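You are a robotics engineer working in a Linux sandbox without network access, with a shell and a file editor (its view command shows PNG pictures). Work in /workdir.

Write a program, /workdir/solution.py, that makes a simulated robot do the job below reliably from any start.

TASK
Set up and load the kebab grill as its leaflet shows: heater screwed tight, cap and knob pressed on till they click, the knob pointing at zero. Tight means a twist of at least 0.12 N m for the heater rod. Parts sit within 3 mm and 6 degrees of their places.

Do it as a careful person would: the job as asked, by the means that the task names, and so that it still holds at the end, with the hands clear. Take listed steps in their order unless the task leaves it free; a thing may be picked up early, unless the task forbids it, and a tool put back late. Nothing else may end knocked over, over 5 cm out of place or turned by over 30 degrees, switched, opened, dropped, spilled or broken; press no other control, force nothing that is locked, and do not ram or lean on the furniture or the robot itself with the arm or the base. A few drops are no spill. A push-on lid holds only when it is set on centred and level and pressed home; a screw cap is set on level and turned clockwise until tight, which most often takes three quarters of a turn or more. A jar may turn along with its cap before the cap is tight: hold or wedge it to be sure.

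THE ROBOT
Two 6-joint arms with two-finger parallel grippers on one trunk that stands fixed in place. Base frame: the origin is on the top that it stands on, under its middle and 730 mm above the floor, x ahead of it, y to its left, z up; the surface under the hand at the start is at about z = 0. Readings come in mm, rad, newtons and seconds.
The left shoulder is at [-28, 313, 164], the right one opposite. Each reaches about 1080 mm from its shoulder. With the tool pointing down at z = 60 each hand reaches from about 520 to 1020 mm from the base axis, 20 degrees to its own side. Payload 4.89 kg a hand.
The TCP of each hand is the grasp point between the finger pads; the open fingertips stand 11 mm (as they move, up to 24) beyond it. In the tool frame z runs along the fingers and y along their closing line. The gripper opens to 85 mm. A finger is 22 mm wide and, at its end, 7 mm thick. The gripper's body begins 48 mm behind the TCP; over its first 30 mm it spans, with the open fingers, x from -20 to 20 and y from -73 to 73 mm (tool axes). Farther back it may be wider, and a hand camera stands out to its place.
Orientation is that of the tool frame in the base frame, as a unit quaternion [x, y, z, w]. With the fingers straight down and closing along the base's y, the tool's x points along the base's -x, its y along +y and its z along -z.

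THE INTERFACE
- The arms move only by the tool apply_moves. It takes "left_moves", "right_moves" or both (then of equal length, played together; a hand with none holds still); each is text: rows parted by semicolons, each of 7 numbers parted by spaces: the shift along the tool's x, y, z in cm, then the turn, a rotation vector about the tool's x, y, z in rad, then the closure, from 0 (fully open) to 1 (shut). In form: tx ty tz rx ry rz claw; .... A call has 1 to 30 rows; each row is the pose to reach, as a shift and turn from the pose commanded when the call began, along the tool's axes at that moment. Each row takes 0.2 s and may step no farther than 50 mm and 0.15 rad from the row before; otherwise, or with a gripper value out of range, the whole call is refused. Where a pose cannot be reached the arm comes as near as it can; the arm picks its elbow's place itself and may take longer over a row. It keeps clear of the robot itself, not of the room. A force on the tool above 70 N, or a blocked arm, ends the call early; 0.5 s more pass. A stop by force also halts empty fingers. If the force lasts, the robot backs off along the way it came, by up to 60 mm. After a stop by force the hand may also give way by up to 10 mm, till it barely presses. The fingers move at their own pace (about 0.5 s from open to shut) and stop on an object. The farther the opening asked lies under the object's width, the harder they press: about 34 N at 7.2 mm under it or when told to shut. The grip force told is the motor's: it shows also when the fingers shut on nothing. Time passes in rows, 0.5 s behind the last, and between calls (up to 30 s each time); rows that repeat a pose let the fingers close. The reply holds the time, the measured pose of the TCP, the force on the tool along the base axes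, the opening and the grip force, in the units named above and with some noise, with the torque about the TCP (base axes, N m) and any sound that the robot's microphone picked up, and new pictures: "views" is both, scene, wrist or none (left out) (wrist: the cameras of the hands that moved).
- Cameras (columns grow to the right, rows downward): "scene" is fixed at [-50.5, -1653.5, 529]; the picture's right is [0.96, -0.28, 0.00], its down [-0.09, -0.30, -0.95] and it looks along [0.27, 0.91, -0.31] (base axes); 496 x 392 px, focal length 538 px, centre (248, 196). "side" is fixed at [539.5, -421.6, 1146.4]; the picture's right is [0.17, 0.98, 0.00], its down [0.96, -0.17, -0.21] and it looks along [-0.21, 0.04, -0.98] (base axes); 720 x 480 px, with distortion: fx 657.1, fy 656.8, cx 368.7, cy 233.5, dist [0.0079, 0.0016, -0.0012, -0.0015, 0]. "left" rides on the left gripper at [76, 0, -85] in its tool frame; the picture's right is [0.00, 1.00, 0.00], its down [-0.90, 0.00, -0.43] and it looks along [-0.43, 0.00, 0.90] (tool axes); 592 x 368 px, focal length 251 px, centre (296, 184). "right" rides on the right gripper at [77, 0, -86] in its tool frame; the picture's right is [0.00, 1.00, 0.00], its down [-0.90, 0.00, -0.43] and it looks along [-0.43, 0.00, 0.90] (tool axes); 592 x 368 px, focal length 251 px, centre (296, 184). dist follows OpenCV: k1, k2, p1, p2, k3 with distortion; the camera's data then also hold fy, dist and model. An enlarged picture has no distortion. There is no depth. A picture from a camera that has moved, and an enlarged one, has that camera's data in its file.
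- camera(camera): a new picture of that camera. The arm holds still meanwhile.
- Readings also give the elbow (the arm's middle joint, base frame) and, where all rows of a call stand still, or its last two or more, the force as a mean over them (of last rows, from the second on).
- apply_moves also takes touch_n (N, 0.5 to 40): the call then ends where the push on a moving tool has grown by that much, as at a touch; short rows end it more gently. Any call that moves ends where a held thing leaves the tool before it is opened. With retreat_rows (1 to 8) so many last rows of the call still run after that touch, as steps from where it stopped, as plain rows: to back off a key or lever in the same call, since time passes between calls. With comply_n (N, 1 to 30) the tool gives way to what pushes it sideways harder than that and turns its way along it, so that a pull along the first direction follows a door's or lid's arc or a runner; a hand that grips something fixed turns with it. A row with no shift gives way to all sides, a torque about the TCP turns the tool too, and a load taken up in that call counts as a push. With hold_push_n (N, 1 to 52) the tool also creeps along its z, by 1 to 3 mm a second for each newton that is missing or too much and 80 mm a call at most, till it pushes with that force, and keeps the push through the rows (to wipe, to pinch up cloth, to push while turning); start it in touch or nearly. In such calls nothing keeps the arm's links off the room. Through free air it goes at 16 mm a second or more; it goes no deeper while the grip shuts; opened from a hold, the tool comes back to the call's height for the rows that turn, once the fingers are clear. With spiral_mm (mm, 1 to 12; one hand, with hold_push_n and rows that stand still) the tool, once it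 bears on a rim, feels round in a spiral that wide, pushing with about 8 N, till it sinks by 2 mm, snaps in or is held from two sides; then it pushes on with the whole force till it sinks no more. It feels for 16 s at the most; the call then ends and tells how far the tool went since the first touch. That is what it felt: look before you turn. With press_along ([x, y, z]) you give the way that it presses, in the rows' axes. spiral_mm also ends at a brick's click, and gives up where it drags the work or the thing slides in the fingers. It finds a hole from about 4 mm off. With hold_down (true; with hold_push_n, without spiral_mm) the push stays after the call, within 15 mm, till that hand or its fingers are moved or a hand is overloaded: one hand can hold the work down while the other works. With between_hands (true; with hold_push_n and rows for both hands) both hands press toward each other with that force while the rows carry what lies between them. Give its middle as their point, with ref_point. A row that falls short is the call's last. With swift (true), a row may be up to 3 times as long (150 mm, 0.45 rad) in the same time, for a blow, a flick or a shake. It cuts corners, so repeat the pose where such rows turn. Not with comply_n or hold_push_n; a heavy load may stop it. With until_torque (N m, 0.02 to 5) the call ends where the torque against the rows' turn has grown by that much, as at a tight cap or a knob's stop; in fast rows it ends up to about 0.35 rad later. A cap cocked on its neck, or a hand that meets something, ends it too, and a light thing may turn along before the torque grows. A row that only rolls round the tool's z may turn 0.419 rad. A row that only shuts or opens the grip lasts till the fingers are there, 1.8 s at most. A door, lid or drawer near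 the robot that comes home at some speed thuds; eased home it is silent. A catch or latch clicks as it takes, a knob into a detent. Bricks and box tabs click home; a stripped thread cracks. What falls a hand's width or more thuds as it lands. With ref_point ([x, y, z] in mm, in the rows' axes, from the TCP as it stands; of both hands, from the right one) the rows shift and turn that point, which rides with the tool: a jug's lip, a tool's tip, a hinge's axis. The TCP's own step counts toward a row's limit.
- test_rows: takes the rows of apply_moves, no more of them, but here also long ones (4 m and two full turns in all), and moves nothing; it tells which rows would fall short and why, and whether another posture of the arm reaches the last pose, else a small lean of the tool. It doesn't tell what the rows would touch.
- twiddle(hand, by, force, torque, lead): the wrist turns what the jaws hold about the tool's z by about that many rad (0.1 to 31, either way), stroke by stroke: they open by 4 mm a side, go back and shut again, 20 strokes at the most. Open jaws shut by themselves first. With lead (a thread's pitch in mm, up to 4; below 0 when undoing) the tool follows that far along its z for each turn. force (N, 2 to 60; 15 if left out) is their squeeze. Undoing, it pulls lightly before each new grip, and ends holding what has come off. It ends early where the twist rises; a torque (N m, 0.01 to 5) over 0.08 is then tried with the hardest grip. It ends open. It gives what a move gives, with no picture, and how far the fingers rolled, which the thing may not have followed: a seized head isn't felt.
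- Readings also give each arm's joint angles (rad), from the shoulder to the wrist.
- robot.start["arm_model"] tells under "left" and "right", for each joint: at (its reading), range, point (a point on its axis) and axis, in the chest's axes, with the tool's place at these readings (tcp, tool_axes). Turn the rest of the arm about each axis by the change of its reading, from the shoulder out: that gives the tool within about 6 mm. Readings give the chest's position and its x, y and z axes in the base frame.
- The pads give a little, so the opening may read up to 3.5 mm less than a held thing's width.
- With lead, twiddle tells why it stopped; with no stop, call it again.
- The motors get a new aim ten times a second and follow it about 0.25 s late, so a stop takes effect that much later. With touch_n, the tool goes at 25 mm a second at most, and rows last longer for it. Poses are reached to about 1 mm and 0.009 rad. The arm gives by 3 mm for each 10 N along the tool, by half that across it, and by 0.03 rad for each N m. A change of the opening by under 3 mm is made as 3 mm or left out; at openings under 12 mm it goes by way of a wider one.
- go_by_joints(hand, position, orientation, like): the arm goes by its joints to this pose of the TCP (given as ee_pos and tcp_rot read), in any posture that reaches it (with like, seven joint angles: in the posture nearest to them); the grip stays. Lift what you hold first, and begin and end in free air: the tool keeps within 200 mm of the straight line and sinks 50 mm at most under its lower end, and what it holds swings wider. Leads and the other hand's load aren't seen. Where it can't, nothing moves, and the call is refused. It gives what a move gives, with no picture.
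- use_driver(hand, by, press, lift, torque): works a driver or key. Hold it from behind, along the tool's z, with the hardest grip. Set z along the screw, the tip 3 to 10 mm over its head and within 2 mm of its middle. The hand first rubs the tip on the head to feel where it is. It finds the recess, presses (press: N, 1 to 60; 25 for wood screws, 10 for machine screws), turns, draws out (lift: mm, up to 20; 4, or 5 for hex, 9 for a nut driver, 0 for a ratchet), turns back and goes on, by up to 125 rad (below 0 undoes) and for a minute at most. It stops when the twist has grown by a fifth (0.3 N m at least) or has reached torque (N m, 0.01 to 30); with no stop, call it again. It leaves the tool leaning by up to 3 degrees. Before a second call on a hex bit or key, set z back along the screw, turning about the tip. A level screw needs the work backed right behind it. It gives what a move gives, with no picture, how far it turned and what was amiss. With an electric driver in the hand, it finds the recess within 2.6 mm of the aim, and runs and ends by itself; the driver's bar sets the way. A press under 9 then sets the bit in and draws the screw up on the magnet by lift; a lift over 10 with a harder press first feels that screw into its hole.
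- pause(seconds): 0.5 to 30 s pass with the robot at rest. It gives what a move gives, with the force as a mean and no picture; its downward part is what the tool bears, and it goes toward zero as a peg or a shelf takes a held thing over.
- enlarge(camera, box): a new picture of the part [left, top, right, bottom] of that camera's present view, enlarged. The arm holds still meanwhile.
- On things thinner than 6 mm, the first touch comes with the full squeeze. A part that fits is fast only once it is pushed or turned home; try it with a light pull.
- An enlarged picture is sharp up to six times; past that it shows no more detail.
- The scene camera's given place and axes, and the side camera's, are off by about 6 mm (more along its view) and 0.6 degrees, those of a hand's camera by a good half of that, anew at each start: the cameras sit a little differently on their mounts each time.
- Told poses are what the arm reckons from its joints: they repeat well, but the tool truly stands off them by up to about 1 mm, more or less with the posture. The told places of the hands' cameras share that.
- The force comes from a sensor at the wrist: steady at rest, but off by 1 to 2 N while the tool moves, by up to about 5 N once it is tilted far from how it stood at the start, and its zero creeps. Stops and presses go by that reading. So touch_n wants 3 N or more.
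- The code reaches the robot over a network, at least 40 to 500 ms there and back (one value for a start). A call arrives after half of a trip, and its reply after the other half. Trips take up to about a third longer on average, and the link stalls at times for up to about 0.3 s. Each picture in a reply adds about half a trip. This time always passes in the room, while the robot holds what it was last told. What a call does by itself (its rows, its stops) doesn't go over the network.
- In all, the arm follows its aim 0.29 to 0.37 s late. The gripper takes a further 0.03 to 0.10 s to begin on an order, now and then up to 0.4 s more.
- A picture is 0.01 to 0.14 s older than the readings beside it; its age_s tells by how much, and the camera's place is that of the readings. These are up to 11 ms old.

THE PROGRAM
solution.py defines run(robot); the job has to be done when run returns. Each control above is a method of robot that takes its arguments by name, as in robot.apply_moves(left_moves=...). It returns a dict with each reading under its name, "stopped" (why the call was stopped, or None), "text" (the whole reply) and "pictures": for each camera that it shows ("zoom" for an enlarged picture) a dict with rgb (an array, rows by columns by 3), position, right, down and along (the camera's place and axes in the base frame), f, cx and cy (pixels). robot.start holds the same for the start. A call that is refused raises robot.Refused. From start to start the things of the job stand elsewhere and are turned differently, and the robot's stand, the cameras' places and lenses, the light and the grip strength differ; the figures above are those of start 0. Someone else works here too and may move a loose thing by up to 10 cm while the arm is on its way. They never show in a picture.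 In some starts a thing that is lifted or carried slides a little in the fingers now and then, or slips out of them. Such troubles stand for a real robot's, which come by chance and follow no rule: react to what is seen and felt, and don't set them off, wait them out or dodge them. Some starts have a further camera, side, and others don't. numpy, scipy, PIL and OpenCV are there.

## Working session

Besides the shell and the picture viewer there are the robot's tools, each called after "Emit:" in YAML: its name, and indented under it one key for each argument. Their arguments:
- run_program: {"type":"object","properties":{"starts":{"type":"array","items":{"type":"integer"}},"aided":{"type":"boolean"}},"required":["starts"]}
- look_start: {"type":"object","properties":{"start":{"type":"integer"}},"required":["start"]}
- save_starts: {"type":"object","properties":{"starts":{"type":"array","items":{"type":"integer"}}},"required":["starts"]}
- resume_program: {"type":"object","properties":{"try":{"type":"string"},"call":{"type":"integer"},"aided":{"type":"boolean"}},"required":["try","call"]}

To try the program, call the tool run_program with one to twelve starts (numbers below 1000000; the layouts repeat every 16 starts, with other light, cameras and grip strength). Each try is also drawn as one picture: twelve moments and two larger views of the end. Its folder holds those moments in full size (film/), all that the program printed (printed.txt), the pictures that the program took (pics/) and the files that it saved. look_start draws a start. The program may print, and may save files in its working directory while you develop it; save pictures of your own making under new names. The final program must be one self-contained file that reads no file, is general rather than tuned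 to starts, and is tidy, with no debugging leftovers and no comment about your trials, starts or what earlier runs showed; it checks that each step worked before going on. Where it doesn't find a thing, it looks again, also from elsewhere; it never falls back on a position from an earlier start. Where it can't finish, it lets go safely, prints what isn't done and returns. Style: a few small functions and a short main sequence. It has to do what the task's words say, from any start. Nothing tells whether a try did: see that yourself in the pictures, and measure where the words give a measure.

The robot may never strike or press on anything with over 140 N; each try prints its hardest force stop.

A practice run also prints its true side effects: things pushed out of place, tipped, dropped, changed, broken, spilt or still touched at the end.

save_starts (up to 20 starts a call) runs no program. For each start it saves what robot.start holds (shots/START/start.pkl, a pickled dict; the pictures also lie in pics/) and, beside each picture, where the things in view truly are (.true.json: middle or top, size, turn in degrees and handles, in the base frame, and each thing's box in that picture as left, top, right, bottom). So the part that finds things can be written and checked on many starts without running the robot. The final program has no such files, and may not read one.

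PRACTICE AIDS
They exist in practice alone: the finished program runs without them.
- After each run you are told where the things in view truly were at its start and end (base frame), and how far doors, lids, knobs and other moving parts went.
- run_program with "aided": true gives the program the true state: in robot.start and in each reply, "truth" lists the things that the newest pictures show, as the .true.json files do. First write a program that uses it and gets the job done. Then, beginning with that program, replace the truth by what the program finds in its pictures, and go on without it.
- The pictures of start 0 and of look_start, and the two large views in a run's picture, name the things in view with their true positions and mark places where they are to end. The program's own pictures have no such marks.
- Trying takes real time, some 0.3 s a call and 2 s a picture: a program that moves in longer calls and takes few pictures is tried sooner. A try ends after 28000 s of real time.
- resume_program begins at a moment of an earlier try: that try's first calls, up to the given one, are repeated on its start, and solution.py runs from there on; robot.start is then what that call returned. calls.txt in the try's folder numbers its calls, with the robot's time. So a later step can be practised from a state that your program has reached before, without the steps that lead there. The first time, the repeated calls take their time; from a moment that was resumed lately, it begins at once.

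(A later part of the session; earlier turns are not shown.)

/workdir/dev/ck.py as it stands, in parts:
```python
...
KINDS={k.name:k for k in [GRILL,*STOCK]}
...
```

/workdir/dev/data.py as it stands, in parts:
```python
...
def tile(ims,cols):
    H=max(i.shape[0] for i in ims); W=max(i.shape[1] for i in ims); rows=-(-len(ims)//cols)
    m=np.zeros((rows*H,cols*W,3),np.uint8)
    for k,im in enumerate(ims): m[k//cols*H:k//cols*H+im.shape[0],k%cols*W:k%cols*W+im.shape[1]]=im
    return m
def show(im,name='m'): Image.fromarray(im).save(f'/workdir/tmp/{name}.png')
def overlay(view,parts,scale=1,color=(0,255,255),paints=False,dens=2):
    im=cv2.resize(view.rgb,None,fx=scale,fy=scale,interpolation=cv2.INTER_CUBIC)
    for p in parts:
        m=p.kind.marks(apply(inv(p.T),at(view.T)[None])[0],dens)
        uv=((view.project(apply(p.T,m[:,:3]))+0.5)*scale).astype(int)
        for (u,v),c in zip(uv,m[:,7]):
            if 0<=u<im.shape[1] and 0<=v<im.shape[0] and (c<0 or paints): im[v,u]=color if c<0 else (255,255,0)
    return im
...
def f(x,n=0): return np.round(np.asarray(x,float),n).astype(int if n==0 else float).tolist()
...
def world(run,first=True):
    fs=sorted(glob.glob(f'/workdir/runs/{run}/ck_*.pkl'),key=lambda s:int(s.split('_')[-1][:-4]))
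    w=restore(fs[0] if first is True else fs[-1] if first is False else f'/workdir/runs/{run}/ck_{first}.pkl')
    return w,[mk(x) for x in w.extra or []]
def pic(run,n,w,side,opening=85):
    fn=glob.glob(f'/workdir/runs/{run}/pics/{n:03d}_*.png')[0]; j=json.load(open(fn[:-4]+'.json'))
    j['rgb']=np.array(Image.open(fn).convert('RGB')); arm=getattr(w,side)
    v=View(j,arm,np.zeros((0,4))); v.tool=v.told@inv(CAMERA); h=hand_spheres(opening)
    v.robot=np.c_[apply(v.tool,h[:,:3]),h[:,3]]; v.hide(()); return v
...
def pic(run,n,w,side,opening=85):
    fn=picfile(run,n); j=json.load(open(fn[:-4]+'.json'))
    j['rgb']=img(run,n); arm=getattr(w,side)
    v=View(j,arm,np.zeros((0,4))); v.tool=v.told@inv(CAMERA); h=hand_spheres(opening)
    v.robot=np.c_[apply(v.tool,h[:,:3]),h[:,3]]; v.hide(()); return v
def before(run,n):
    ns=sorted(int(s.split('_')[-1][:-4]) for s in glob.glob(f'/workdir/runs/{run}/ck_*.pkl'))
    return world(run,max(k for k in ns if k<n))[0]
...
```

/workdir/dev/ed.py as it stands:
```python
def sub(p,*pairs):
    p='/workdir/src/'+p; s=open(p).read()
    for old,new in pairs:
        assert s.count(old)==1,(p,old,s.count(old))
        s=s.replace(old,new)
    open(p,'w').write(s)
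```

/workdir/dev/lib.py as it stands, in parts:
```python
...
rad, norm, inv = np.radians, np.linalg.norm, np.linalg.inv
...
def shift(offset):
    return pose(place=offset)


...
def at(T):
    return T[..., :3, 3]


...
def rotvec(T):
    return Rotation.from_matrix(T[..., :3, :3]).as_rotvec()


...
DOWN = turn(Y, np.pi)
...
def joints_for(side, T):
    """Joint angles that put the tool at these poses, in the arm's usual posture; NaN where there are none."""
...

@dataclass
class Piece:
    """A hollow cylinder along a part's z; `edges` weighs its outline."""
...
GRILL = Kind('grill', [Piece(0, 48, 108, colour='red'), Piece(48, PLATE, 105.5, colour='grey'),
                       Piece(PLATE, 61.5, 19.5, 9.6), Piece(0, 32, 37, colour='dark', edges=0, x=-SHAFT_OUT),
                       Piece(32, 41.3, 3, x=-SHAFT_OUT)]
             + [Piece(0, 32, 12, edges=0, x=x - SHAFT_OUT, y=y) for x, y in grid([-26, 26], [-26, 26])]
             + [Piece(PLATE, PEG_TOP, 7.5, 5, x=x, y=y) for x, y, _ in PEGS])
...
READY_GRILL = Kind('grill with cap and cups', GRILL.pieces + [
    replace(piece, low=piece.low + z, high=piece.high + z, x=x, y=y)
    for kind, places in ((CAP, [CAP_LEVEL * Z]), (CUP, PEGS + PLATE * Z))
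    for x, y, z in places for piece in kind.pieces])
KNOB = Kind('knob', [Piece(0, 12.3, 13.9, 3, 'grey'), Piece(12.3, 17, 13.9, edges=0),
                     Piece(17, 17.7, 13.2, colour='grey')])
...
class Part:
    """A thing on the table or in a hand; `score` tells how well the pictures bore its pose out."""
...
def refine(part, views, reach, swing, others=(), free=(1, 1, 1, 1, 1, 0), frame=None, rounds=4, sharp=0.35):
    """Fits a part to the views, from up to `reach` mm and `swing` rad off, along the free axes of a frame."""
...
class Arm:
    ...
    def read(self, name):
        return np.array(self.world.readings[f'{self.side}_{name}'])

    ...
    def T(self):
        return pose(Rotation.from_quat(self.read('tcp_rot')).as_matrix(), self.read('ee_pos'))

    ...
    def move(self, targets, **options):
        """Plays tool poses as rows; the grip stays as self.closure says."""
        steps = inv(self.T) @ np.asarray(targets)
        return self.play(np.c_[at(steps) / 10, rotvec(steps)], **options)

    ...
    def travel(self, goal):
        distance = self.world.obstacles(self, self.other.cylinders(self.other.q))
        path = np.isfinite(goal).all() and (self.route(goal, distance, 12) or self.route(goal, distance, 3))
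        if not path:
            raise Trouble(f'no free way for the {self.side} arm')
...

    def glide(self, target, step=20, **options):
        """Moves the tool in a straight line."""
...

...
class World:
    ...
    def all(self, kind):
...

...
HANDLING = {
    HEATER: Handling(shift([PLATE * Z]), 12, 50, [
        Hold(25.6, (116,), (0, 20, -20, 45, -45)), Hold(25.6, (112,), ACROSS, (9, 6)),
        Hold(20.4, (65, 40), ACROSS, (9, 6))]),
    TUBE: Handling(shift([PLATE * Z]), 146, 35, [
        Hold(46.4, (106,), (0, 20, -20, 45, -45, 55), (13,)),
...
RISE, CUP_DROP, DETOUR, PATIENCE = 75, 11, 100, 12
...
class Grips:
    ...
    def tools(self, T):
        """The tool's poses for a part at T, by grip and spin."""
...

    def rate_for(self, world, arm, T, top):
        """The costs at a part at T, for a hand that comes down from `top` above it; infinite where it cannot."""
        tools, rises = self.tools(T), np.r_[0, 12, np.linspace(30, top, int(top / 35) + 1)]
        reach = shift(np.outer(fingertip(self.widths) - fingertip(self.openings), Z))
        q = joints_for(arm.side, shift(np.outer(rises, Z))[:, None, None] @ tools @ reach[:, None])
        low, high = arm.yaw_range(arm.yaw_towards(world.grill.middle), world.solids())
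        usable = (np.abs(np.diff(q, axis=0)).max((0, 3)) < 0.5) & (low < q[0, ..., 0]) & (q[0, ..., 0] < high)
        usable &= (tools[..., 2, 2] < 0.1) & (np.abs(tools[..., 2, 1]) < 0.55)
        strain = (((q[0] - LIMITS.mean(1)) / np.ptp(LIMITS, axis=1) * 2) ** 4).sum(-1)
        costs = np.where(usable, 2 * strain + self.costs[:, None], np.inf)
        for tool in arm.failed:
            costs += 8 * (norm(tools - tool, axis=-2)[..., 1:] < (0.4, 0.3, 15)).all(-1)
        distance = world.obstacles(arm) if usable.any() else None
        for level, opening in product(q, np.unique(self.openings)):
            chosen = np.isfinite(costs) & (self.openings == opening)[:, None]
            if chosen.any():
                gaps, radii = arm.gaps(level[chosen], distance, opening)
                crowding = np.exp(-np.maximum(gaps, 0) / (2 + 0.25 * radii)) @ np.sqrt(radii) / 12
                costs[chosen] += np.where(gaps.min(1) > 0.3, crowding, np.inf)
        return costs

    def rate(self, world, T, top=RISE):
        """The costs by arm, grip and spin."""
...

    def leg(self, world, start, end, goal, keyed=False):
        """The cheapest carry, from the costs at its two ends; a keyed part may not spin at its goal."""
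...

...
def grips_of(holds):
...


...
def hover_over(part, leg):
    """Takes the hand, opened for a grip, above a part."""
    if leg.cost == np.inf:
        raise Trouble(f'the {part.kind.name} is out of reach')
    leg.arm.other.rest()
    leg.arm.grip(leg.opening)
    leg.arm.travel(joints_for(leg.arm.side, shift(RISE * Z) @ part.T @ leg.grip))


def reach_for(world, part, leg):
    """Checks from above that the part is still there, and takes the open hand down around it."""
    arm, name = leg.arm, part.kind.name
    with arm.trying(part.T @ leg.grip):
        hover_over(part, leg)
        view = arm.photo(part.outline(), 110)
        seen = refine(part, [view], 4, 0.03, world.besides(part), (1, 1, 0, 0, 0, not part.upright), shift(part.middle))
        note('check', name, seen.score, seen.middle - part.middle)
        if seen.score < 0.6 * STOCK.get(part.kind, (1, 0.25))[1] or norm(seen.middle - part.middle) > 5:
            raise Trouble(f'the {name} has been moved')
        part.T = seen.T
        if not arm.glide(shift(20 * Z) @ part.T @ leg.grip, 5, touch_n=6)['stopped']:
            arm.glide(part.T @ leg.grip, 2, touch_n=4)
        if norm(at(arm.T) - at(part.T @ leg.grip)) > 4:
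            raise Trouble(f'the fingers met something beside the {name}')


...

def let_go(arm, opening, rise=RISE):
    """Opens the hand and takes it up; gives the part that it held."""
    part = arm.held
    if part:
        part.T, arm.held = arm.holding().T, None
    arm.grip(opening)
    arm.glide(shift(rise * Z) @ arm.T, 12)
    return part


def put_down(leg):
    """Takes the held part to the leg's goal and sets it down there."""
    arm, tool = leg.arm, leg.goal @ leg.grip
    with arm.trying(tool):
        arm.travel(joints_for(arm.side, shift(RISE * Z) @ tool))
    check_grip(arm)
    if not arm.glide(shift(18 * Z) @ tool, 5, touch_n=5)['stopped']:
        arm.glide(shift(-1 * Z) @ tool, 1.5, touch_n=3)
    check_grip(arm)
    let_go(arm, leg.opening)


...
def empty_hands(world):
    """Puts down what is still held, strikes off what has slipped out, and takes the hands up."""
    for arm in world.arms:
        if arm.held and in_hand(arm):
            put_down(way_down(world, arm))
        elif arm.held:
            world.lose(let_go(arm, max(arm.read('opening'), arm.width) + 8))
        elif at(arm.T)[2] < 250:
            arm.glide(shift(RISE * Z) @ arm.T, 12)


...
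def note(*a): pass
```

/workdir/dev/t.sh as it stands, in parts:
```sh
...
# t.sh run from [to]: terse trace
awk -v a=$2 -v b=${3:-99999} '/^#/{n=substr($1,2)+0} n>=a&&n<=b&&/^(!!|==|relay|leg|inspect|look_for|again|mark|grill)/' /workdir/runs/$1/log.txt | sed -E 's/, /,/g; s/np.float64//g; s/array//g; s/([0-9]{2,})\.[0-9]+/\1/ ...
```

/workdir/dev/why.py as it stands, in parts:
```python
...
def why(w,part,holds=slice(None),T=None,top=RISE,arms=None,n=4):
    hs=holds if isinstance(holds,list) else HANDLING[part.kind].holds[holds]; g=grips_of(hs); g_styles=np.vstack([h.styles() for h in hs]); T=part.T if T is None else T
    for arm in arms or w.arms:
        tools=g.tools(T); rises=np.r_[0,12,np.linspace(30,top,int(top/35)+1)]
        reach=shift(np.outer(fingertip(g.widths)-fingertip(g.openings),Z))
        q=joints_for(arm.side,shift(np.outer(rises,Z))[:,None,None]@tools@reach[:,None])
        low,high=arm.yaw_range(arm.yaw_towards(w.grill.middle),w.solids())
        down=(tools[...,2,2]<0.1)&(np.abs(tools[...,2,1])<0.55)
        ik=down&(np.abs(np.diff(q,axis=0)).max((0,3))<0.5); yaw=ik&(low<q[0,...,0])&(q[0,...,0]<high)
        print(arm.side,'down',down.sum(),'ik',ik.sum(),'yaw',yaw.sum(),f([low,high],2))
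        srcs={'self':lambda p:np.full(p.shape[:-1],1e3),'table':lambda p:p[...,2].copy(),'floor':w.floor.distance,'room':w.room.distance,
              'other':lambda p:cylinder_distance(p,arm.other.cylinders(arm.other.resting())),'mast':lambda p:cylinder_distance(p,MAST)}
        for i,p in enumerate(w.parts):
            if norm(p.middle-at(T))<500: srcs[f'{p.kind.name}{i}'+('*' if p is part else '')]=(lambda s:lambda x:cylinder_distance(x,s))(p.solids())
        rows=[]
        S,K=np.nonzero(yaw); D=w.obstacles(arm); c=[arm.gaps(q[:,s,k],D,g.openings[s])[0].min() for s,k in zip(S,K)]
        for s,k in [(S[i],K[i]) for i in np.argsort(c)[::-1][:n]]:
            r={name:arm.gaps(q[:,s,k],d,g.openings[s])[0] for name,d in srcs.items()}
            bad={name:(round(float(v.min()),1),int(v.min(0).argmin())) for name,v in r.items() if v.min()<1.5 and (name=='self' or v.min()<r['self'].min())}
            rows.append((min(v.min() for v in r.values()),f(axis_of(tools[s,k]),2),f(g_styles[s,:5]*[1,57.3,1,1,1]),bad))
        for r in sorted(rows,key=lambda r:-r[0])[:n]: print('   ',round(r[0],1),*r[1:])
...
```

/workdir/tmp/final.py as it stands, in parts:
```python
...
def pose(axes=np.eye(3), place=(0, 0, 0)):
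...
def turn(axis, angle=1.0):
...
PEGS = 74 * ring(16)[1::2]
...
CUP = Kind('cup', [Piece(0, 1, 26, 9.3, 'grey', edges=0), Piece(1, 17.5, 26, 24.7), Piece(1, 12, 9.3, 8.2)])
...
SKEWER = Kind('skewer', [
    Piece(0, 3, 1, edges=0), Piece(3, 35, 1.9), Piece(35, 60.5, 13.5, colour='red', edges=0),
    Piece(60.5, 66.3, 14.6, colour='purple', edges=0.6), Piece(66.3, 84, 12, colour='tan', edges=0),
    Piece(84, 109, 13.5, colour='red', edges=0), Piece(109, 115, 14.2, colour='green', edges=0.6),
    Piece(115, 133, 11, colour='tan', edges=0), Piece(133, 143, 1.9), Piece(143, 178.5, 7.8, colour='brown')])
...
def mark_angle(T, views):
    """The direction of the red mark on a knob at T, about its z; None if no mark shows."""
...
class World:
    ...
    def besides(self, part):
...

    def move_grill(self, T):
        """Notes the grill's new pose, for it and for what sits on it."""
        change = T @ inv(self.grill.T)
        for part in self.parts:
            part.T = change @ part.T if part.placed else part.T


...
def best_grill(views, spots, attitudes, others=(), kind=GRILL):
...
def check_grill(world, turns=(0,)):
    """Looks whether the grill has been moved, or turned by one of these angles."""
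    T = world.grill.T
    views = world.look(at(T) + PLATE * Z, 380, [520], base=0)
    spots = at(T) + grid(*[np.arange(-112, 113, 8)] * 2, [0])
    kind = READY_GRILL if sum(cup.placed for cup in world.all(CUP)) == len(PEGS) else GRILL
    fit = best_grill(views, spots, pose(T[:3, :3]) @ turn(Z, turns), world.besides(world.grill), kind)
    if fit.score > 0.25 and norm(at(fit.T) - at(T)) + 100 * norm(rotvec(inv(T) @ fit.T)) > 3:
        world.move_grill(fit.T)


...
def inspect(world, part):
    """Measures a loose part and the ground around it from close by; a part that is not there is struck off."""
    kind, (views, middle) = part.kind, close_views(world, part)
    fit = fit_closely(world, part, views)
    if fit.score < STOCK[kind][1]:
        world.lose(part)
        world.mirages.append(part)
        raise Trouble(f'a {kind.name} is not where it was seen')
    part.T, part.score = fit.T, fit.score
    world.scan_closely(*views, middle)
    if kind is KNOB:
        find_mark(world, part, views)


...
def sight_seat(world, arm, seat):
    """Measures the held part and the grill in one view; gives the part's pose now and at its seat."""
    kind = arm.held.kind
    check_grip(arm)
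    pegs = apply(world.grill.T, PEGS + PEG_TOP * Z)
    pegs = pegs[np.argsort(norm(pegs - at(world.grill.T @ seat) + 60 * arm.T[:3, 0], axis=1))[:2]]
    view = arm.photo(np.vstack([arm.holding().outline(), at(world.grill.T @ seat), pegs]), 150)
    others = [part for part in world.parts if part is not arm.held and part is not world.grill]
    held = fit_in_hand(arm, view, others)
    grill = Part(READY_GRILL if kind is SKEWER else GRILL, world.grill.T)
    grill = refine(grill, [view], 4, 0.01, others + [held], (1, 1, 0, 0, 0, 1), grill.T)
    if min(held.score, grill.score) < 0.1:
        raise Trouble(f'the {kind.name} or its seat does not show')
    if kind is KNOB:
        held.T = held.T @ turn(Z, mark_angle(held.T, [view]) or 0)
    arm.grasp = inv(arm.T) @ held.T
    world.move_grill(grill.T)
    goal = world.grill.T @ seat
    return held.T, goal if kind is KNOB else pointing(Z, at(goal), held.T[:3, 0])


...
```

```bash
cd /workdir/dev; cat > _e.py <<'E'
from ed import sub
sub('60_plan.py',
('''@dataclass
class Leg:''','''def raised(tools, rises):
    """Tool poses on the way up from a grip; the first 20 mm of it run along the pads, which may lean sideways."""
    y, rises = tools[..., :3, 1], np.asarray(rises)[..., None]
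    drift = -y * (1, 1, 0) * y[..., 2:] / np.maximum(1 - y[..., 2:] ** 2, 0.5)
    return shift(rises * Z + np.minimum(rises, 20) * drift) @ tools


@dataclass
class Leg:'''),
("np.r_[0, 12, np.linspace(30, top, int(top / 35) + 1)]","np.r_[0, 10, np.linspace(20, top, int(top / 35) + 1)]"),
("shift(np.outer(rises, Z))[:, None, None] @ tools @ reach[:, None]","raised(tools, rises[:, None, None]) @ reach[:, None]"))
sub('70_hand.py',
("shift(RISE * Z) @ part.T @ leg.grip))","raised(part.T @ leg.grip, RISE)))"),
("arm.glide(shift(20 * Z) @ part.T @ leg.grip, 5, touch_n=6)","arm.glide(raised(part.T @ leg.grip, 20), 5, touch_n=6)"),
("""def let_go(arm, opening, rise=RISE):""","""def back_off(arm, rise=RISE):
    arm.move(raised(arm.T, np.linspace(0, rise, 8)[1:]))


def let_go(arm, opening, rise=RISE):"""),
("    arm.glide(shift(rise * Z) @ arm.T, 12)\n","    back_off(arm, rise)\n"),
("arm.travel(joints_for(arm.side, shift(RISE * Z) @ tool))","arm.travel(joints_for(arm.side, raised(tool, RISE)))"))
sub('80_steps.py',("            arm.glide(shift(RISE * Z) @ arm.T, 12)\n","            back_off(arm)\n"))
s=open('why.py').read()
s=s.replace("np.r_[0,12,np.linspace(30,top","np.r_[0,10,np.linspace(20,top").replace("shift(np.outer(rises,Z))[:,None,None]@tools@reach","raised(tools,rises[:,None,None])@reach")
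open('why.py','w').write(s)
E
cp lib.py ../tmp/lib_old.py; python3 _e.py; ./go.sh; cat > _a.py <<'E'
from why import *
import lib
new=lib.raised
def old(tools,rises): return shift(np.asarray(rises)[...,None]*Z)@tools
cases=[]
for run in sorted(glob.glob('/workdir/runs/04[4-7]*')):
    for m in re.finditer(r'!! (\d+) (no way to move the \w+|the fingers met something)',open(run+'/log.txt').read()):
        L=open(run+'/log.txt').read()[:m.start()]; i=re.findall(r'inspect (\w+) (\[[^]]*\])',L)[-1]
        cases.append((run.split('/')[-1],int(m[1]),m[2][:6],i[0],eval(i[1])))
for run,n,what,kind,p in cases:
    if kind=='tube': continue
    w,_=world(run,n); part=min(w.all(KINDS[kind]),key=lambda x:norm(at(x.T)-p))
    g=grips_of(HANDLING[part.kind].holds); out=[]
    for fn in (old,new):
        lib.raised=fn; c=g.rate(w,part.T); out.append((round(c.min(),1),int(np.isfinite(c).sum())))
    print(run,n,what,kind,*out)
E
python3 _a.py | sed 's/np.float64//g'
```

```text
044_start32 756 the fi skewer ((1.4), 386) ((1.4), 393)
044_start37 243 no way cup ((inf), 0) ((inf), 0)
044_start39 754 the fi skewer ((2.6), 133) ((2.6), 145)
044_start40 996 no way skewer ((inf), 0) ((inf), 0)
044_start40 1006 no way skewer ((inf), 0) ((inf), 0)
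044_start40 1061 no way skewer ((inf), 0) ((inf), 0)
044_start40 1077 no way skewer ((inf), 0) ((inf), 0)
044_start40 1093 no way skewer ((inf), 0) ((inf), 0)
044_start40 1109 no way skewer ((inf), 0) ((inf), 0)
044_start40 1126 no way skewer ((inf), 0) ((inf), 0)
044_start40 1142 no way skewer ((inf), 0) ((inf), 0)
044_start40 1162 no way skewer ((inf), 0) ((inf), 0)
044_start40 1178 no way skewer ((inf), 0) ((inf), 0)
045_start35 1066 the fi skewer ((2.7), 306) ((2.5), 314)
045_start35 1150 the fi skewer ((2.8), 272) ((2.5), 280)
045_start41 915 the fi skewer ((1.9), 126) ((1.9), 138)
045_start42 530 no way skewer ((inf), 0) ((inf), 0)
045_start42 699 the fi skewer ((6.5), 20) ((6.5), 20)
045_start42 716 the fi skewer ((3.0), 271) ((3.0), 288)
045_start42 855 no way skewer ((inf), 0) ((8.2), 4)
045_start42 990 no way skewer ((inf), 0) ((inf), 0)
045_start42 1006 no way skewer ((inf), 0) ((inf), 0)
045_start42 1022 no way skewer ((inf), 0) ((inf), 0)
045_start42 1038 no way skewer ((inf), 0) ((inf), 0)
045_start42 1054 no way skewer ((inf), 0) ((inf), 0)
045_start42 1070 no way skewer ((inf), 0) ((inf), 0)
045_start42 1088 no way skewer ((inf), 0) ((inf), 0)
045_start42 1105 no way skewer ((inf), 0) ((inf), 0)
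045_start53 394 no way cup ((inf), 0) ((inf), 0)
045_start53 810 no way cup ((inf), 0) ((inf), 0)
045_start56 710 the fi skewer ((5.5), 20) ((5.5), 20)
046_start36 797 no way skewer ((2.7), 150) ((2.6), 158)
046_start36 807 no way skewer ((1.9), 135) ((1.8), 135)
046_start58 545 no way skewer ((6.7), 49) ((6.7), 60)
046_start58 683 the fi skewer ((6.3), 24) ((6.3), 24)
047_start104 921 no way skewer ((7.3), 14) ((7.4), 14)
047_start107 481 no way skewer ((6.6), 28) ((5.7), 28)
047_start109 627 no way skewer ((2.8), 16) ((2.8), 20)
047_start109 643 the fi skewer ((1.9), 151) ((1.3), 174)
047_start109 945 the fi skewer ((6.7), 9) ((6.7), 8)
047_start109 964 the fi skewer ((6.8), 7) ((6.8), 6)
047_start109 987 the fi skewer ((7.7), 3) ((7.4), 2)
047_start109 1010 the fi skewer ((7.7), 2) ((7.4), 2)
047_start109 1033 the fi skewer ((inf), 0) ((inf), 0)
047_start111 477 no way cup ((5.1), 30) ((5.1), 30)
```

```bash
cd /workdir; for a in "047_start107 1060 1140" "047_start104 1110 1170"; do set -- $a; awk -v a=$2 -v b=$3 '/^#/{n=substr($1,2)+0} n>=a&&n<=b&&!/^(#|  rest)/{print n, $0}' runs/$1/log.txt | cut -c1-150; echo; done
```

```text
1062   hand 0.24 [-0.37, -0.89, -0.06] [0.11, 0.01, -0.04] * 0.28 [-0.91, -0.76, 1.15] [0.32, 3.19, -0.17] 
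1062 line_up knob grill 0.24 [-2.96, -1.49, 0.0]
1062 again: the knob has slid too far in the hand
1065   hand 0.24 [0.04, 0.41, -0.03] [0.03, -0.09, -0.01] * 0.25 [-1.47, 0.64, 2.75] [0.1, 3.65, -0.0] 
1065 line_up knob grill 0.22 [-0.24, 0.18, 0.0]
1068   hand 0.21 [0.09, 0.1, -0.01] [0.04, 0.05, -0.01] * 0.23 [-1.29, 0.53, 2.48] [0.52, 1.96, -0.31] 
1068 line_up knob grill 0.25 [0.36, 0.54, 0.0]
1068 again: the knob has slid too far in the hand
1071   hand 0.2 [0.14, -0.18, 0.03] [0.06, 0.13, -0.0] * 0.25 [-1.32, -0.02, 2.32] [0.3, 3.47, -0.05] 
1071 line_up knob grill 0.19 [-0.45, -0.3, 0.0]
1076   hand 0.26 [-0.15, -0.38, 0.01] [0.09, 0.15, -0.0] * 0.27 [-0.56, -0.32, 0.54] [0.38, 1.49, -0.27] 
1076 line_up knob grill 0.17 [1.25, 3.75, 0.0]
1080   hand 0.24 [0.21, 0.38, 0.01] [0.06, 0.28, 0.01] * 0.26 [-0.89, 0.52, 1.7] [0.32, 2.99, 0.03] 
1080 line_up knob grill 0.22 [1.34, -1.62, 0.0]
1083   hand 0.23 [0.13, 0.05, 0.05] [0.07, 0.26, -0.03] * 0.26 [-1.29, 0.22, 2.17] [0.16, 2.61, -0.07] 
1083 line_up knob grill 0.2 [0.49, -0.3, 0.0]
1083 again: the knob has slid too far in the hand
1084 !! 1084 the knob has slid too far in the hand
1084 == knob 1 1084 2407
1096 grill 0.37 [-5.27, -2.15, -0.0] 0.5
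1102 inspect knob [489.92, 103.1, 0.0] [0.0, 0.0, 1.0] 0.81 moved 2.19
1102 leg 5.12 left [0.25, 0.07, -0.97] 36.0
1106 check knob 0.33 [0.29, -0.23, 0.0]
1118   hand 0.26 [-1.32, 0.14, 0.1] [-0.06, 0.33, 0.01] * 0.3 [-2.46, 0.12, 1.27] [-0.1, 2.25, 0.14] 
1118 line_up knob grill 0.28 [2.53, 0.1, -0.0]
1122 gap 0.18
1122 depth [-0.71, -0.45, 0.18]
1128 gap -6.23
1136 mark 0.0
1136 == knob 0 1136 2520

1113   hand 0.25 [0.17, -0.13, 0.07] [-0.08, 0.27, 0.01] * 0.29 [-1.39, 0.23, 2.56] [-0.02, 1.56, -0.26] 
1113 line_up knob grill 0.28 [-0.03, -0.2, 0.0]
1116   hand 0.27 [0.26, 0.12, 0.08] [-0.13, 0.44, 0.03] * 0.3 [-0.62, 0.17, 1.36] [-0.45, 1.68, 0.21] 
1116 line_up knob grill 0.26 [0.07, 0.94, 0.0]
1117 again: the knob could not be lined up
1120   hand 0.25 [-0.08, 0.11, 0.05] [-0.09, 0.4, 0.02] * 0.27 [-1.01, 0.3, 1.37] [-0.14, 1.82, 0.28] 
1120 line_up knob grill 0.24 [-1.18, -0.01, 0.0]
1123   hand 0.28 [-0.63, 0.09, 0.06] [-0.01, 0.19, -0.01] * 0.32 [-1.79, 0.33, 1.98] [-0.27, 0.89, 0.33] 
1123 line_up knob grill 0.18 [0.85, -0.97, 0.0]
1128   hand 0.27 [0.32, 0.42, 0.1] [0.04, 0.35, 0.01] * 0.29 [-0.46, 0.38, 1.29] [0.02, 1.26, 0.04] 
1128 line_up knob grill 0.27 [0.41, 0.77, 0.0]
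1132 gap 10.11
1133 depth [0.41, 1.44, 0.61]
1139 gap -6.38
1148 mark 5.45
1152 check knob 0.55 [-0.83, 3.56, 0.0]
1164 mark 0.15
1164 == knob 0 1164 2663
```

```bash
cd /workdir/dev; cat > _a.py <<'E'
from why import *
rows=[];ims=[]
for run in sorted(glob.glob('/workdir/runs/04[67]*')):
    L=open(run+'/log.txt').read().split('\n'); run=run.split('/')[-1]; n=0; ns=[]
    for l in L:
        if l.startswith('#'):
            n=int(l.split()[0][1:]); 
            if l.split()[1]=='enlarge': side=l.split()[2]
        if l.startswith('line_up knob'): ns.append((n,side))
    if not ns: continue
    w=before(run,ns[0][0]); knob=w.all(KNOB)[0]; seat=HANDLING[KNOB].seats[0]
    others=[p for p in w.parts if p is not knob and p is not w.grill]
    res={}
    for n,side in ns[:6]:
        v=pic(run,n,w,side,28)
        held=Part(KNOB,v.tool@shift(-10*Z)@DOWN@shift(-30*Z))
        for name,kind,free in (('G3',GRILL,(1,1,0,0,0,1)),('R3',READY_GRILL,(1,1,0,0,0,1)),('G2',GRILL,(1,1,0,0,0,0)),('R2',READY_GRILL,(1,1,0,0,0,0))):
            g=refine(Part(kind,w.grill.T),[v],4,0.01,others+[held],free,w.grill.T)
            res.setdefault(name,[]).append(np.r_[(at(g.T@seat)-at(w.grill.T@seat))[:2],np.degrees(rotvec(inv(w.grill.T)@g.T)[2]),g.score])
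        if run[-3:] in('107','104') and len(ims)<6 and n in (1062,1068,1076,1113,1116,1123): ims.append(overlay(v,[g],1))
    print(run,len(ns),' | '.join(f"{k} {f(np.mean(r,0)[:3],1)} s{np.mean(r,0)[3]:.2f} sd{np.std(r,0)[:2].max():.1f}" for k,r in res.items()))
show(tile(ims,3))
E
python3 _a.py
```

```text
046_start33 5 G3 [1.9, -0.7, 0.7] s0.28 sd1.9 | R3 [0.4, 0.4, 0.5] s0.32 sd0.4 | G2 [1.8, 1.1, 0.0] s0.25 sd0.9 | R2 [0.6, 1.2, 0.0] s0.29 sd0.6
046_start36 2 G3 [2.6, 2.1, -0.0] s0.22 sd0.4 | R3 [2.2, 1.8, 0.0] s0.23 sd0.5 | G2 [2.6, 2.0, 0.0] s0.22 sd0.5 | R2 [2.3, 1.8, 0.0] s0.23 sd0.4
046_start43 2 G3 [1.5, 1.1, -0.4] s0.25 sd0.6 | R3 [1.5, 1.1, -0.3] s0.30 sd0.2 | G2 [1.5, 0.7, 0.0] s0.24 sd0.7 | R2 [1.5, 0.9, 0.0] s0.29 sd0.3
046_start53 2 G3 [0.8, 0.6, 0.6] s0.29 sd1.1 | R3 [-0.5, -0.2, 0.3] s0.31 sd0.6 | G2 [1.6, 2.5, -0.0] s0.29 sd0.1 | R2 [-0.6, 0.3, -0.0] s0.30 sd0.5
046_start58 4 G3 [-0.6, -1.2, 0.3] s0.19 sd0.6 | R3 [-0.7, -1.7, 0.4] s0.32 sd0.9 | G2 [-1.1, -0.9, 0.0] s0.18 sd0.1 | R2 [-0.6, -1.1, 0.0] s0.30 sd0.5
047_start102 1 G3 [1.0, 0.5, 0.2] s0.23 sd0.0 | R3 [1.2, 0.5, 0.3] s0.32 sd0.0 | G2 [1.0, 0.6, 0.0] s0.22 sd0.0 | R2 [1.4, 0.8, 0.0] s0.26 sd0.0
047_start104 7 G3 [-1.2, 0.3, 0.2] s0.21 sd1.5 | R3 [-0.9, 1.0, 0.3] s0.31 sd0.4 | G2 [-1.2, 0.4, 0.0] s0.20 sd1.3 | R2 [-0.8, 1.3, 0.0] s0.31 sd0.4
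047_start107 11 G3 [3.0, 2.5, -0.4] s0.19 sd1.6 | R3 [1.9, 1.1, -0.0] s0.26 sd0.3 | G2 [2.7, 2.1, -0.0] s0.19 sd1.7 | R2 [1.9, 1.0, -0.0] s0.26 sd0.4
047_start109 1 G3 [-0.3, -0.2, 0.5] s0.24 sd0.0 | R3 [0.6, -0.3, 0.2] s0.29 sd0.0 | G2 [1.1, -0.0, 0.0] s0.23 sd0.0 | R2 [0.8, -0.1, 0.0] s0.28 sd0.0
047_start110 1 G3 [2.4, -1.0, 0.4] s0.26 sd0.0 | R3 [0.9, -0.9, 0.2] s0.31 sd0.0 | G2 [1.1, -0.9, -0.0] s0.25 sd0.0 | R2 [1.0, -0.8, -0.0] s0.31 sd0.0
047_start111 1 G3 [-0.2, -1.3, 0.4] s0.25 sd0.0 | R3 [1.4, -1.4, 0.3] s0.31 sd0.0 | G2 [2.5, -0.9, -0.0] s0.25 sd0.0 | R2 [2.0, -1.0, -0.0] s0.32 sd0.0
```

View /workdir/tmp/m.png

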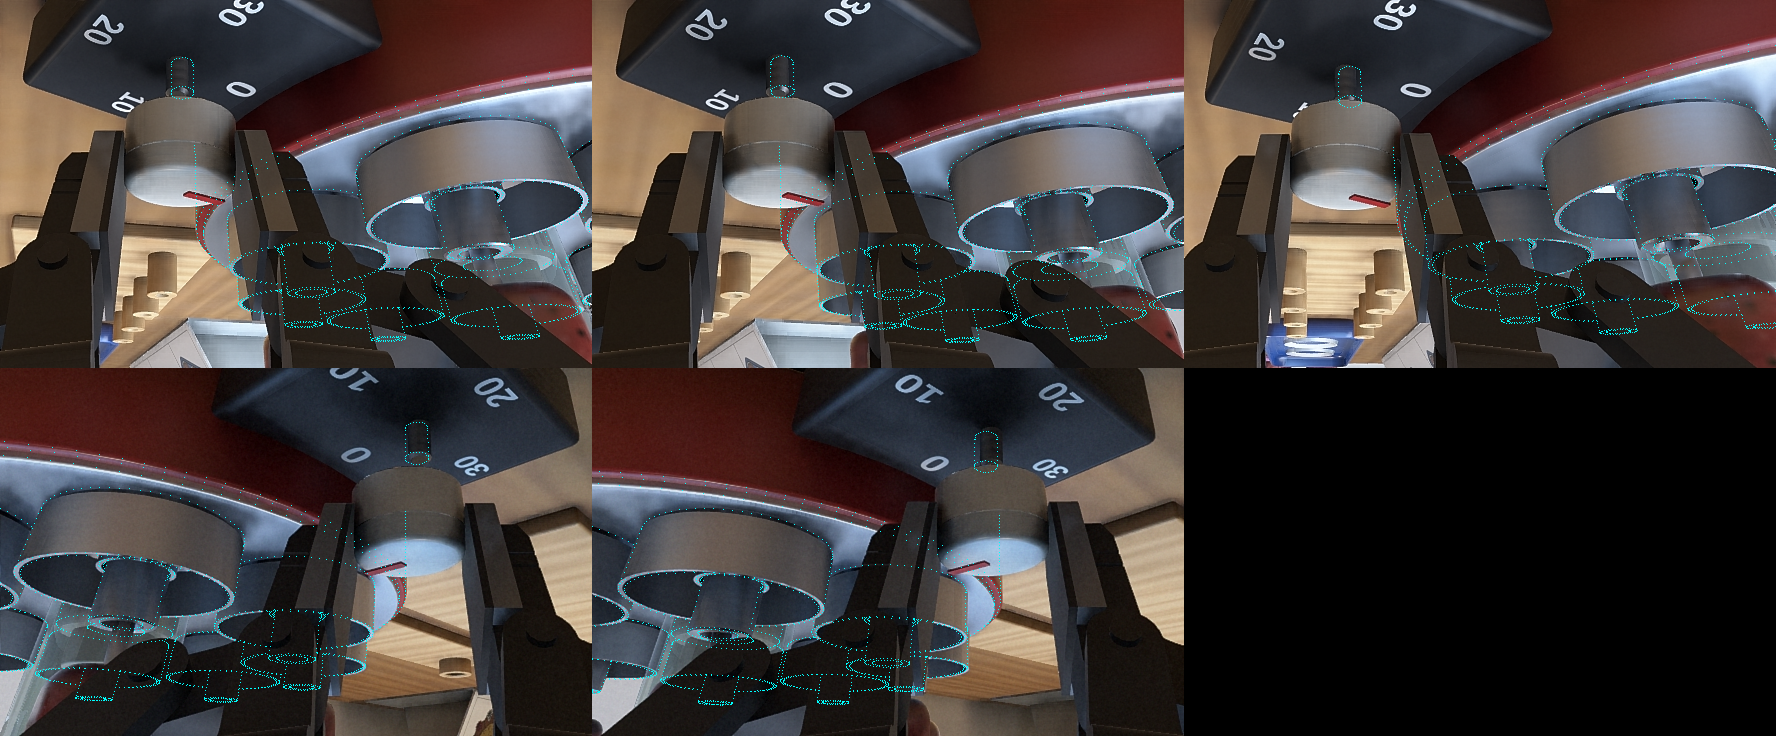

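```bash
cd /workdir/dev; cat > _e.py <<'E'
from ed import sub
sub('70_hand.py',
("Part(READY_GRILL if kind is SKEWER else GRILL, world.grill.T)","Part(world.grill_kind(), world.grill.T)"),
("""    if kind is KNOB:
        held.T = held.T @ turn(Z, mark_angle(held.T, [view]) or 0)
""","""    twist = kind is KNOB and mark_angle(held.T, [view])
    note('  twist', twist and np.degrees(twist))
    if twist and abs(twist) > 0.2:
        held.T = held.T @ turn(Z, twist)
"""))
sub('55_survey.py',
("""    kind = READY_GRILL if sum(cup.placed for cup in world.all(CUP)) == len(PEGS) else GRILL
    fit = best_grill(views, spots, pose(T[:3, :3]) @ turn(Z, turns), world.besides(world.grill), kind)
""","""    fit = best_grill(views, spots, pose(T[:3, :3]) @ turn(Z, turns), world.besides(world.grill), world.grill_kind())
"""))
sub('50_world.py',
("""    def move_grill(self, T):""",'''    def grill_kind(self):
        """What the grill looks like by now."""
        return READY_GRILL if sum(cup.placed for cup in self.all(CUP)) == len(PEGS) else GRILL

    def move_grill(self, T):'''))
E
python3 _e.py; python3 final.py; ./go.sh
```

```text
2007 lines
```

Emit:
run_program:
  starts: [112,114,115,117,119,124]

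```text
start 112: the program ran to its end; ended at 3087 s after 1178 calls; force stops 0; side effects: grill skewer0 broken; picture: runs/048_start112/film.png
truly, at the start (base frame, mm): grill base middle [333.0, -430.0, 38.0], turned -92.0 degrees; drip cup middle [240.0, -243.0, 19.0], turned 90.0 degrees; lamb skewer middle [145.0, -753.0, 17.0], turned 135.0 degrees; drip cup middle [481.0, 47.0, 9.0], turned 11.0 degrees; lamb skewer middle [357.0, -692.0, 16.0], turned -149.0 degrees; drip cup middle [41.0, -205.0, 9.0], turned 142.0 degrees; lamb skewer middle [225.0, -494.0, 35.0], turned -116.0 degrees; drip cup middle [320.0, -188.0, 19.0], turned -97.0 degrees; lamb skewer middle [254.0, -531.0, 40.0], turned 6.0 degrees; drip cup middle [240.0, -100.0, 19.0], turned 90.0 degrees; lamb skewer middle [168.0, -674.0, 22.0], turned 126.0 degrees; drip cup middle [316.0, -101.0, 19.0], turned 90.0 degrees; lamb skewer middle [473.0, -596.0, 15.0], turned -34.0 degrees; drip cup middle [155.0, -206.0, 9.0], turned 5.0 degrees; lamb skewer middle [143.0, -564.0, 15.0], turned 25.0 degrees; drip cup middle [218.0, -24.0, 19.0], turned -119.0 degrees
truly, at the end (base frame, mm): grill base middle [334.0, -427.0, 38.0], turned -94.0 degrees; drip cup middle [432.0, -461.0, 59.0], turned 39.0 degrees; lamb skewer middle [147.0, -756.0, 17.0], turned 136.0 degrees; drip cup middle [299.0, -397.0, 59.0], turned -116.0 degrees; lamb skewer middle [402.0, -364.0, 139.0], turned 11.0 degrees; drip cup middle [342.0, -359.0, 59.0], turned -94.0 degrees; lamb skewer middle [131.0, 16.0, 15.0], turned 180.0 degrees; drip cup middle [436.0, -405.0, 59.0], turned -175.0 degrees; lamb skewer middle [519.0, -701.0, 15.0], turned 121.0 degrees; drip cup middle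 [334.0, -495.0, 59.0], turned 165.0 degrees; lamb skewer middle [345.0, -355.0, 139.0], turned -25.0 degrees; drip cup middle [398.0, -362.0, 59.0], turned -48.0 degrees; lamb skewer middle [437.0, -409.0, 139.0], turned 156.0 degrees; drip cup middle [390.0, -499.0, 59.0], turned 147.0 degrees; lamb skewer middle [433.0, -465.0, 139.0], turned 146.0 degrees; drip cup middle [296.0, -453.0, 59.0], turned -14.0 degrees
Stopped: the skewer is not in the hand.
Not in place: 3 x skewer, 1 x knob.
1178 13

start 114: the program ran to its end; ended at 2539 s after 1146 calls; force stops 0; side effects: none; picture: runs/048_start114/film.png
truly, at the start (base frame, mm): grill base middle [342.0, -395.0, 38.0], turned -90.0 degrees; drip cup middle [527.0, -42.0, 9.0], turned -68.0 degrees; lamb skewer middle [403.0, -654.0, 15.0], turned -58.0 degrees; drip cup middle [318.0, -211.0, 19.0], turned 171.0 degrees; lamb skewer middle [352.0, -853.0, 15.0], turned 175.0 degrees; drip cup middle [163.0, -201.0, 9.0], turned -67.0 degrees; lamb skewer middle [227.0, -607.0, 29.0], turned 75.0 degrees; drip cup middle [73.0, -84.0, 9.0], turned 143.0 degrees; lamb skewer middle [147.0, -594.0, 15.0], turned -30.0 degrees; drip cup middle [237.0, -82.0, 19.0], turned 90.0 degrees; lamb skewer middle [401.0, -609.0, 15.0], turned -71.0 degrees; drip cup middle [444.0, 95.0, 9.0], turned 4.0 degrees; lamb skewer middle [153.0, -752.0, 15.0], turned -143.0 degrees; drip cup middle [181.0, 15.0, 14.0], turned 4.0 degrees; lamb skewer middle [163.0, -819.0, 15.0], turned 59.0 degrees; drip cup middle [313.0, -11.0, 19.0], turned 90.0 degrees
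truly, at the end (base frame, mm): grill base middle [344.0, -396.0, 38.0], turned -89.0 degrees; drip cup middle [404.0, -327.0, 59.0], turned 144.0 degrees; lamb skewer middle [401.0, -462.0, 139.0], turned 6.0 degrees; drip cup middle [445.0, -422.0, 59.0], turned 68.0 degrees; lamb skewer middle [309.0, -373.0, 139.0], turned -94.0 degrees; drip cup middle [445.0, -367.0, 59.0], turned -45.0 degrees; lamb skewer middle [450.0, -422.0, 139.0], turned 45.0 degrees; drip cup middle [347.0, -328.0, 59.0], turned -41.0 degrees; lamb skewer middle [347.0, -332.0, 139.0], turned -167.0 degrees; drip cup middle [405.0, -463.0, 59.0], turned -134.0 degrees; lamb skewer middle [407.0, -329.0, 139.0], turned 158.0 degrees; drip cup middle [308.0, -368.0, 59.0], turned -119.0 degrees; lamb skewer middle [347.0, -460.0, 139.0], turned 31.0 degrees; drip cup middle [308.0, -424.0, 59.0], turned -58.0 degrees; lamb skewer middle [310.0, -421.0, 139.0], turned 77.0 degrees; drip cup middle [349.0, -464.0, 59.0], turned 139.0 degrees
The grill is set up and loaded.
1146 5

start 115: the program ran to its end; ended at 2654 s after 1304 calls; force stops 0; side effects: none; picture: runs/048_start115/film.png
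truly, at the start (base frame, mm): grill base middle [342.0, -495.0, 38.0], turned -90.0 degrees; drip cup middle [237.0, -325.0, 19.0], turned 90.0 degrees; lamb skewer middle [165.0, -597.0, 16.0], turned 65.0 degrees; drip cup middle [313.0, -325.0, 19.0], turned 90.0 degrees; lamb skewer middle [482.0, -733.0, 15.0], turned -18.0 degrees; drip cup middle [94.0, -279.0, 9.0], turned -2.0 degrees; lamb skewer middle [153.0, -748.0, 15.0], turned -66.0 degrees; drip cup middle [328.0, -233.0, 19.0], turned -152.0 degrees; lamb skewer middle [307.0, -764.0, 25.0], turned -91.0 degrees; drip cup middle [227.0, -196.0, 19.0], turned -97.0 degrees; lamb skewer middle [200.0, -936.0, 16.0], turned 121.0 degrees; drip cup middle [62.0, -164.0, 9.0], turned -47.0 degrees; lamb skewer middle [373.0, -709.0, 21.0], turned -96.0 degrees; drip cup middle [307.0, -119.0, 19.0], turned -96.0 degrees; lamb skewer middle [166.0, -539.0, 15.0], turned -111.0 degrees; drip cup middle [403.0, -16.0, 9.0], turned 111.0 degrees
truly, at the end (base frame, mm): grill base middle [357.0, -491.0, 38.0], turned -76.0 degrees; drip cup middle [432.0, -543.0, 59.0], turned 15.0 degrees; lamb skewer middle [315.0, -468.0, 139.0], turned -2.0 degrees; drip cup middle [462.0, -496.0, 59.0], turned 44.0 degrees; lamb skewer middle [378.0, -553.0, 139.0], turned 39.0 degrees; drip cup middle [401.0, -411.0, 59.0], turned -30.0 degrees; lamb skewer middle [348.0, -421.0, 139.0], turned 14.0 degrees; drip cup middle [448.0, -440.0, 59.0], turned 167.0 degrees; lamb skewer middle [432.0, -548.0, 139.0], turned 105.0 degrees; drip cup middle [377.0, -557.0, 59.0], turned 35.0 degrees; lamb skewer middle [329.0, -523.0, 139.0], turned -32.0 degrees; drip cup middle [345.0, -423.0, 59.0], turned -91.0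 degrees; lamb skewer middle [460.0, -499.0, 139.0], turned 13.0 degrees; drip cup middle [328.0, -527.0, 59.0], turned -30.0 degrees; lamb skewer middle [452.0, -444.0, 139.0], turned 0.0 degrees; drip cup middle [316.0, -472.0, 59.0], turned 164.0 degrees
The grill is set up and loaded.
1304 8

start 117: the program ran to its end; ended at 2539 s after 1000 calls; force stops 0; side effects: none; picture: runs/048_start117/film.png
truly, at the start (base frame, mm): grill base middle [336.0, -399.0, 38.0], turned -89.0 degrees; drip cup middle [237.0, -225.0, 19.0], turned 90.0 degrees; lamb skewer middle [401.0, -579.0, 15.0], turned 82.0 degrees; drip cup middle [528.0, -88.0, 9.0], turned 102.0 degrees; lamb skewer middle [308.0, -605.0, 31.0], turned -107.0 degrees; drip cup middle [237.0, -154.0, 19.0], turned 90.0 degrees; lamb skewer middle [389.0, -650.0, 16.0], turned -55.0 degrees; drip cup middle [109.0, -307.0, 9.0], turned -160.0 degrees; lamb skewer middle [207.0, -717.0, 25.0], turned -179.0 degrees; drip cup middle [306.0, -27.0, 19.0], turned 41.0 degrees; lamb skewer middle [165.0, -542.0, 15.0], turned -22.0 degrees; drip cup middle [138.0, -210.0, 9.0], turned 97.0 degrees; lamb skewer middle [276.0, -724.0, 51.0], turned 138.0 degrees; drip cup middle [15.0, -115.0, 9.0], turned 107.0 degrees; lamb skewer middle [223.0, -529.0, 23.0], turned -35.0 degrees; drip cup middle [420.0, 70.0, 9.0], turned -75.0 degrees
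truly, at the end (base frame, mm): grill base middle [337.0, -399.0, 38.0], turned -89.0 degrees; drip cup middle [438.0, -426.0, 59.0], turned -89.0 degrees; lamb skewer middle [437.0, -430.0, 139.0], turned 150.0 degrees; drip cup middle [342.0, -468.0, 59.0], turned 150.0 degrees; lamb skewer middle [393.0, -330.0, 139.0], turned 115.0 degrees; drip cup middle [398.0, -467.0, 59.0], turned -135.0 degrees; lamb skewer middle [306.0, -426.0, 139.0], turned -30.0 degrees; drip cup middle [437.0, -370.0, 59.0], turned -157.0 degrees; lamb skewer middle [340.0, -464.0, 139.0], turned 30.0 degrees; drip cup middle [340.0, -331.0, 59.0], turned -62.0 degrees; lamb skewer middle [402.0, -464.0, 139.0], turned 137.0 degrees; drip cup middle [397.0, -330.0, 59.0], turned 147.0 degrees; lamb skewer middle [342.0, -335.0, 139.0], turned -51.0 degrees; drip cup middle [302.0, -428.0, 59.0], turned -73.0 degrees; lamb skewer middle [439.0, -366.0, 139.0], turned 127.0 degrees; drip cup middle [300.0, -371.0, 59.0], turned 168.0 degrees
The grill is set up and loaded.
1000 1

start 119: the program ran to its end; ended at 2313 s after 1021 calls; force stops 0; side effects: none; picture: runs/048_start119/film.png
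truly, at the start (base frame, mm): grill base middle [349.0, -499.0, 38.0], turned -89.0 degrees; drip cup middle [237.0, -325.0, 19.0], turned 90.0 degrees; lamb skewer middle [162.0, -908.0, 15.0], turned -98.0 degrees; drip cup middle [332.0, -340.0, 19.0], turned 94.0 degrees; lamb skewer middle [225.0, -781.0, 29.0], turned 142.0 degrees; drip cup middle [333.0, -22.0, 9.0], turned 110.0 degrees; lamb skewer middle [365.0, -830.0, 15.0], turned 173.0 degrees; drip cup middle [317.0, -198.0, 19.0], turned -27.0 degrees; lamb skewer middle [176.0, -754.0, 32.0], turned 120.0 degrees; drip cup middle [528.0, -137.0, 9.0], turned -79.0 degrees; lamb skewer middle [361.0, -726.0, 21.0], turned -45.0 degrees; drip cup middle [460.0, -43.0, 9.0], turned -16.0 degrees; lamb skewer middle [118.0, -707.0, 15.0], turned 20.0 degrees; drip cup middle [211.0, -140.0, 19.0], turned 148.0 degrees; lamb skewer middle [430.0, -726.0, 15.0], turned -23.0 degrees; drip cup middle [333.0, -100.0, 19.0], turned -3.0 degrees
truly, at the end (base frame, mm): grill base middle [361.0, -496.0, 38.0], turned -75.0 degrees; drip cup middle [437.0, -547.0, 59.0], turned 15.0 degrees; lamb skewer middle [351.0, -431.0, 139.0], turned 15.0 degrees; drip cup middle [466.0, -498.0, 59.0], turned 63.0 degrees; lamb skewer middle [437.0, -543.0, 139.0], turned 140.0 degrees; drip cup middle [319.0, -477.0, 59.0], turned 177.0 degrees; lamb skewer middle [378.0, -562.0, 139.0], turned 150.0 degrees; drip cup middle [452.0, -444.0, 59.0], turned -69.0 degrees; lamb skewer middle [320.0, -482.0, 139.0], turned 35.0 degrees; drip cup middle [383.0, -562.0, 59.0], turned -1.0 degrees; lamb skewer middle [449.0, -439.0, 139.0], turned 179.0 degrees; drip cup middle [348.0, -429.0, 59.0], turned -88.0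 degrees; lamb skewer middle [334.0, -537.0, 139.0], turned -1.0 degrees; drip cup middle [333.0, -532.0, 59.0], turned -109.0 degrees; lamb skewer middle [400.0, -418.0, 139.0], turned -1.0 degrees; drip cup middle [403.0, -415.0, 59.0], turned -165.0 degrees
The grill is set up and loaded.
1021 3

start 124: the program ran to its end; ended at 4709 s after 1870 calls; force stops 0; side effects: none; picture: runs/048_start124/film.png
truly, at the start (base frame, mm): grill base middle [342.0, 5.0, 38.0], turned -90.0 degrees; drip cup middle [268.0, 370.0, 19.0], turned -60.0 degrees; lamb skewer middle [100.0, -240.0, 15.0], turned 115.0 degrees; drip cup middle [313.0, 175.0, 19.0], turned 90.0 degrees; lamb skewer middle [382.0, -269.0, 15.0], turned 20.0 degrees; drip cup middle [237.0, 246.0, 19.0], turned 90.0 degrees; lamb skewer middle [352.0, -434.0, 15.0], turned -80.0 degrees; drip cup middle [74.0, 103.0, 9.0], turned -130.0 degrees; lamb skewer middle [162.0, -260.0, 15.0], turned 141.0 degrees; drip cup middle [156.0, 281.0, 9.0], turned 143.0 degrees; lamb skewer middle [392.0, -205.0, 15.0], turned -161.0 degrees; drip cup middle [620.0, 307.0, 9.0], turned -179.0 degrees; lamb skewer middle [171.0, -181.0, 20.0], turned -68.0 degrees; drip cup middle [47.0, 257.0, 9.0], turned -154.0 degrees; lamb skewer middle [467.0, -83.0, 15.0], turned -28.0 degrees; drip cup middle [471.0, 472.0, 9.0], turned -10.0 degrees
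truly, at the end (base frame, mm): grill base middle [345.0, 6.0, 38.0], turned -92.0 degrees; drip cup middle [347.0, -62.0, 59.0], turned -148.0 degrees; lamb skewer middle [313.0, 33.0, 139.0], turned 46.0 degrees; drip cup middle [445.0, -25.0, 59.0], turned -1.0 degrees; lamb skewer middle [405.0, 76.0, 139.0], turned -21.0 degrees; drip cup middle [446.0, 32.0, 59.0], turned 46.0 degrees; lamb skewer middle [304.0, -21.0, 139.0], turned 52.0 degrees; drip cup middle [404.0, -64.0, 59.0], turned 118.0 degrees; lamb skewer middle [351.0, 72.0, 139.0], turned -164.0 degrees; drip cup middle [407.0, 73.0, 59.0], turned -112.0 degrees; lamb skewer middle [350.0, -60.0, 139.0], turned -178.0 degrees; drip cup middle [308.0, -21.0, 59.0], turned -116.0 degrees; lamb skewer middle [400.0, -66.0, 139.0], turned 74.0 degrees; drip cup middle [310.0, 35.0, 59.0], turned 13.0 degrees; lamb skewer middle [443.0, 32.0, 139.0], turned 123.0 degrees; drip cup middle [351.0, 74.0, 59.0], turned 144.0 degrees
Stopped: a knob is not where it was seen.
Not in place: 1 x knob.
1870 9
```

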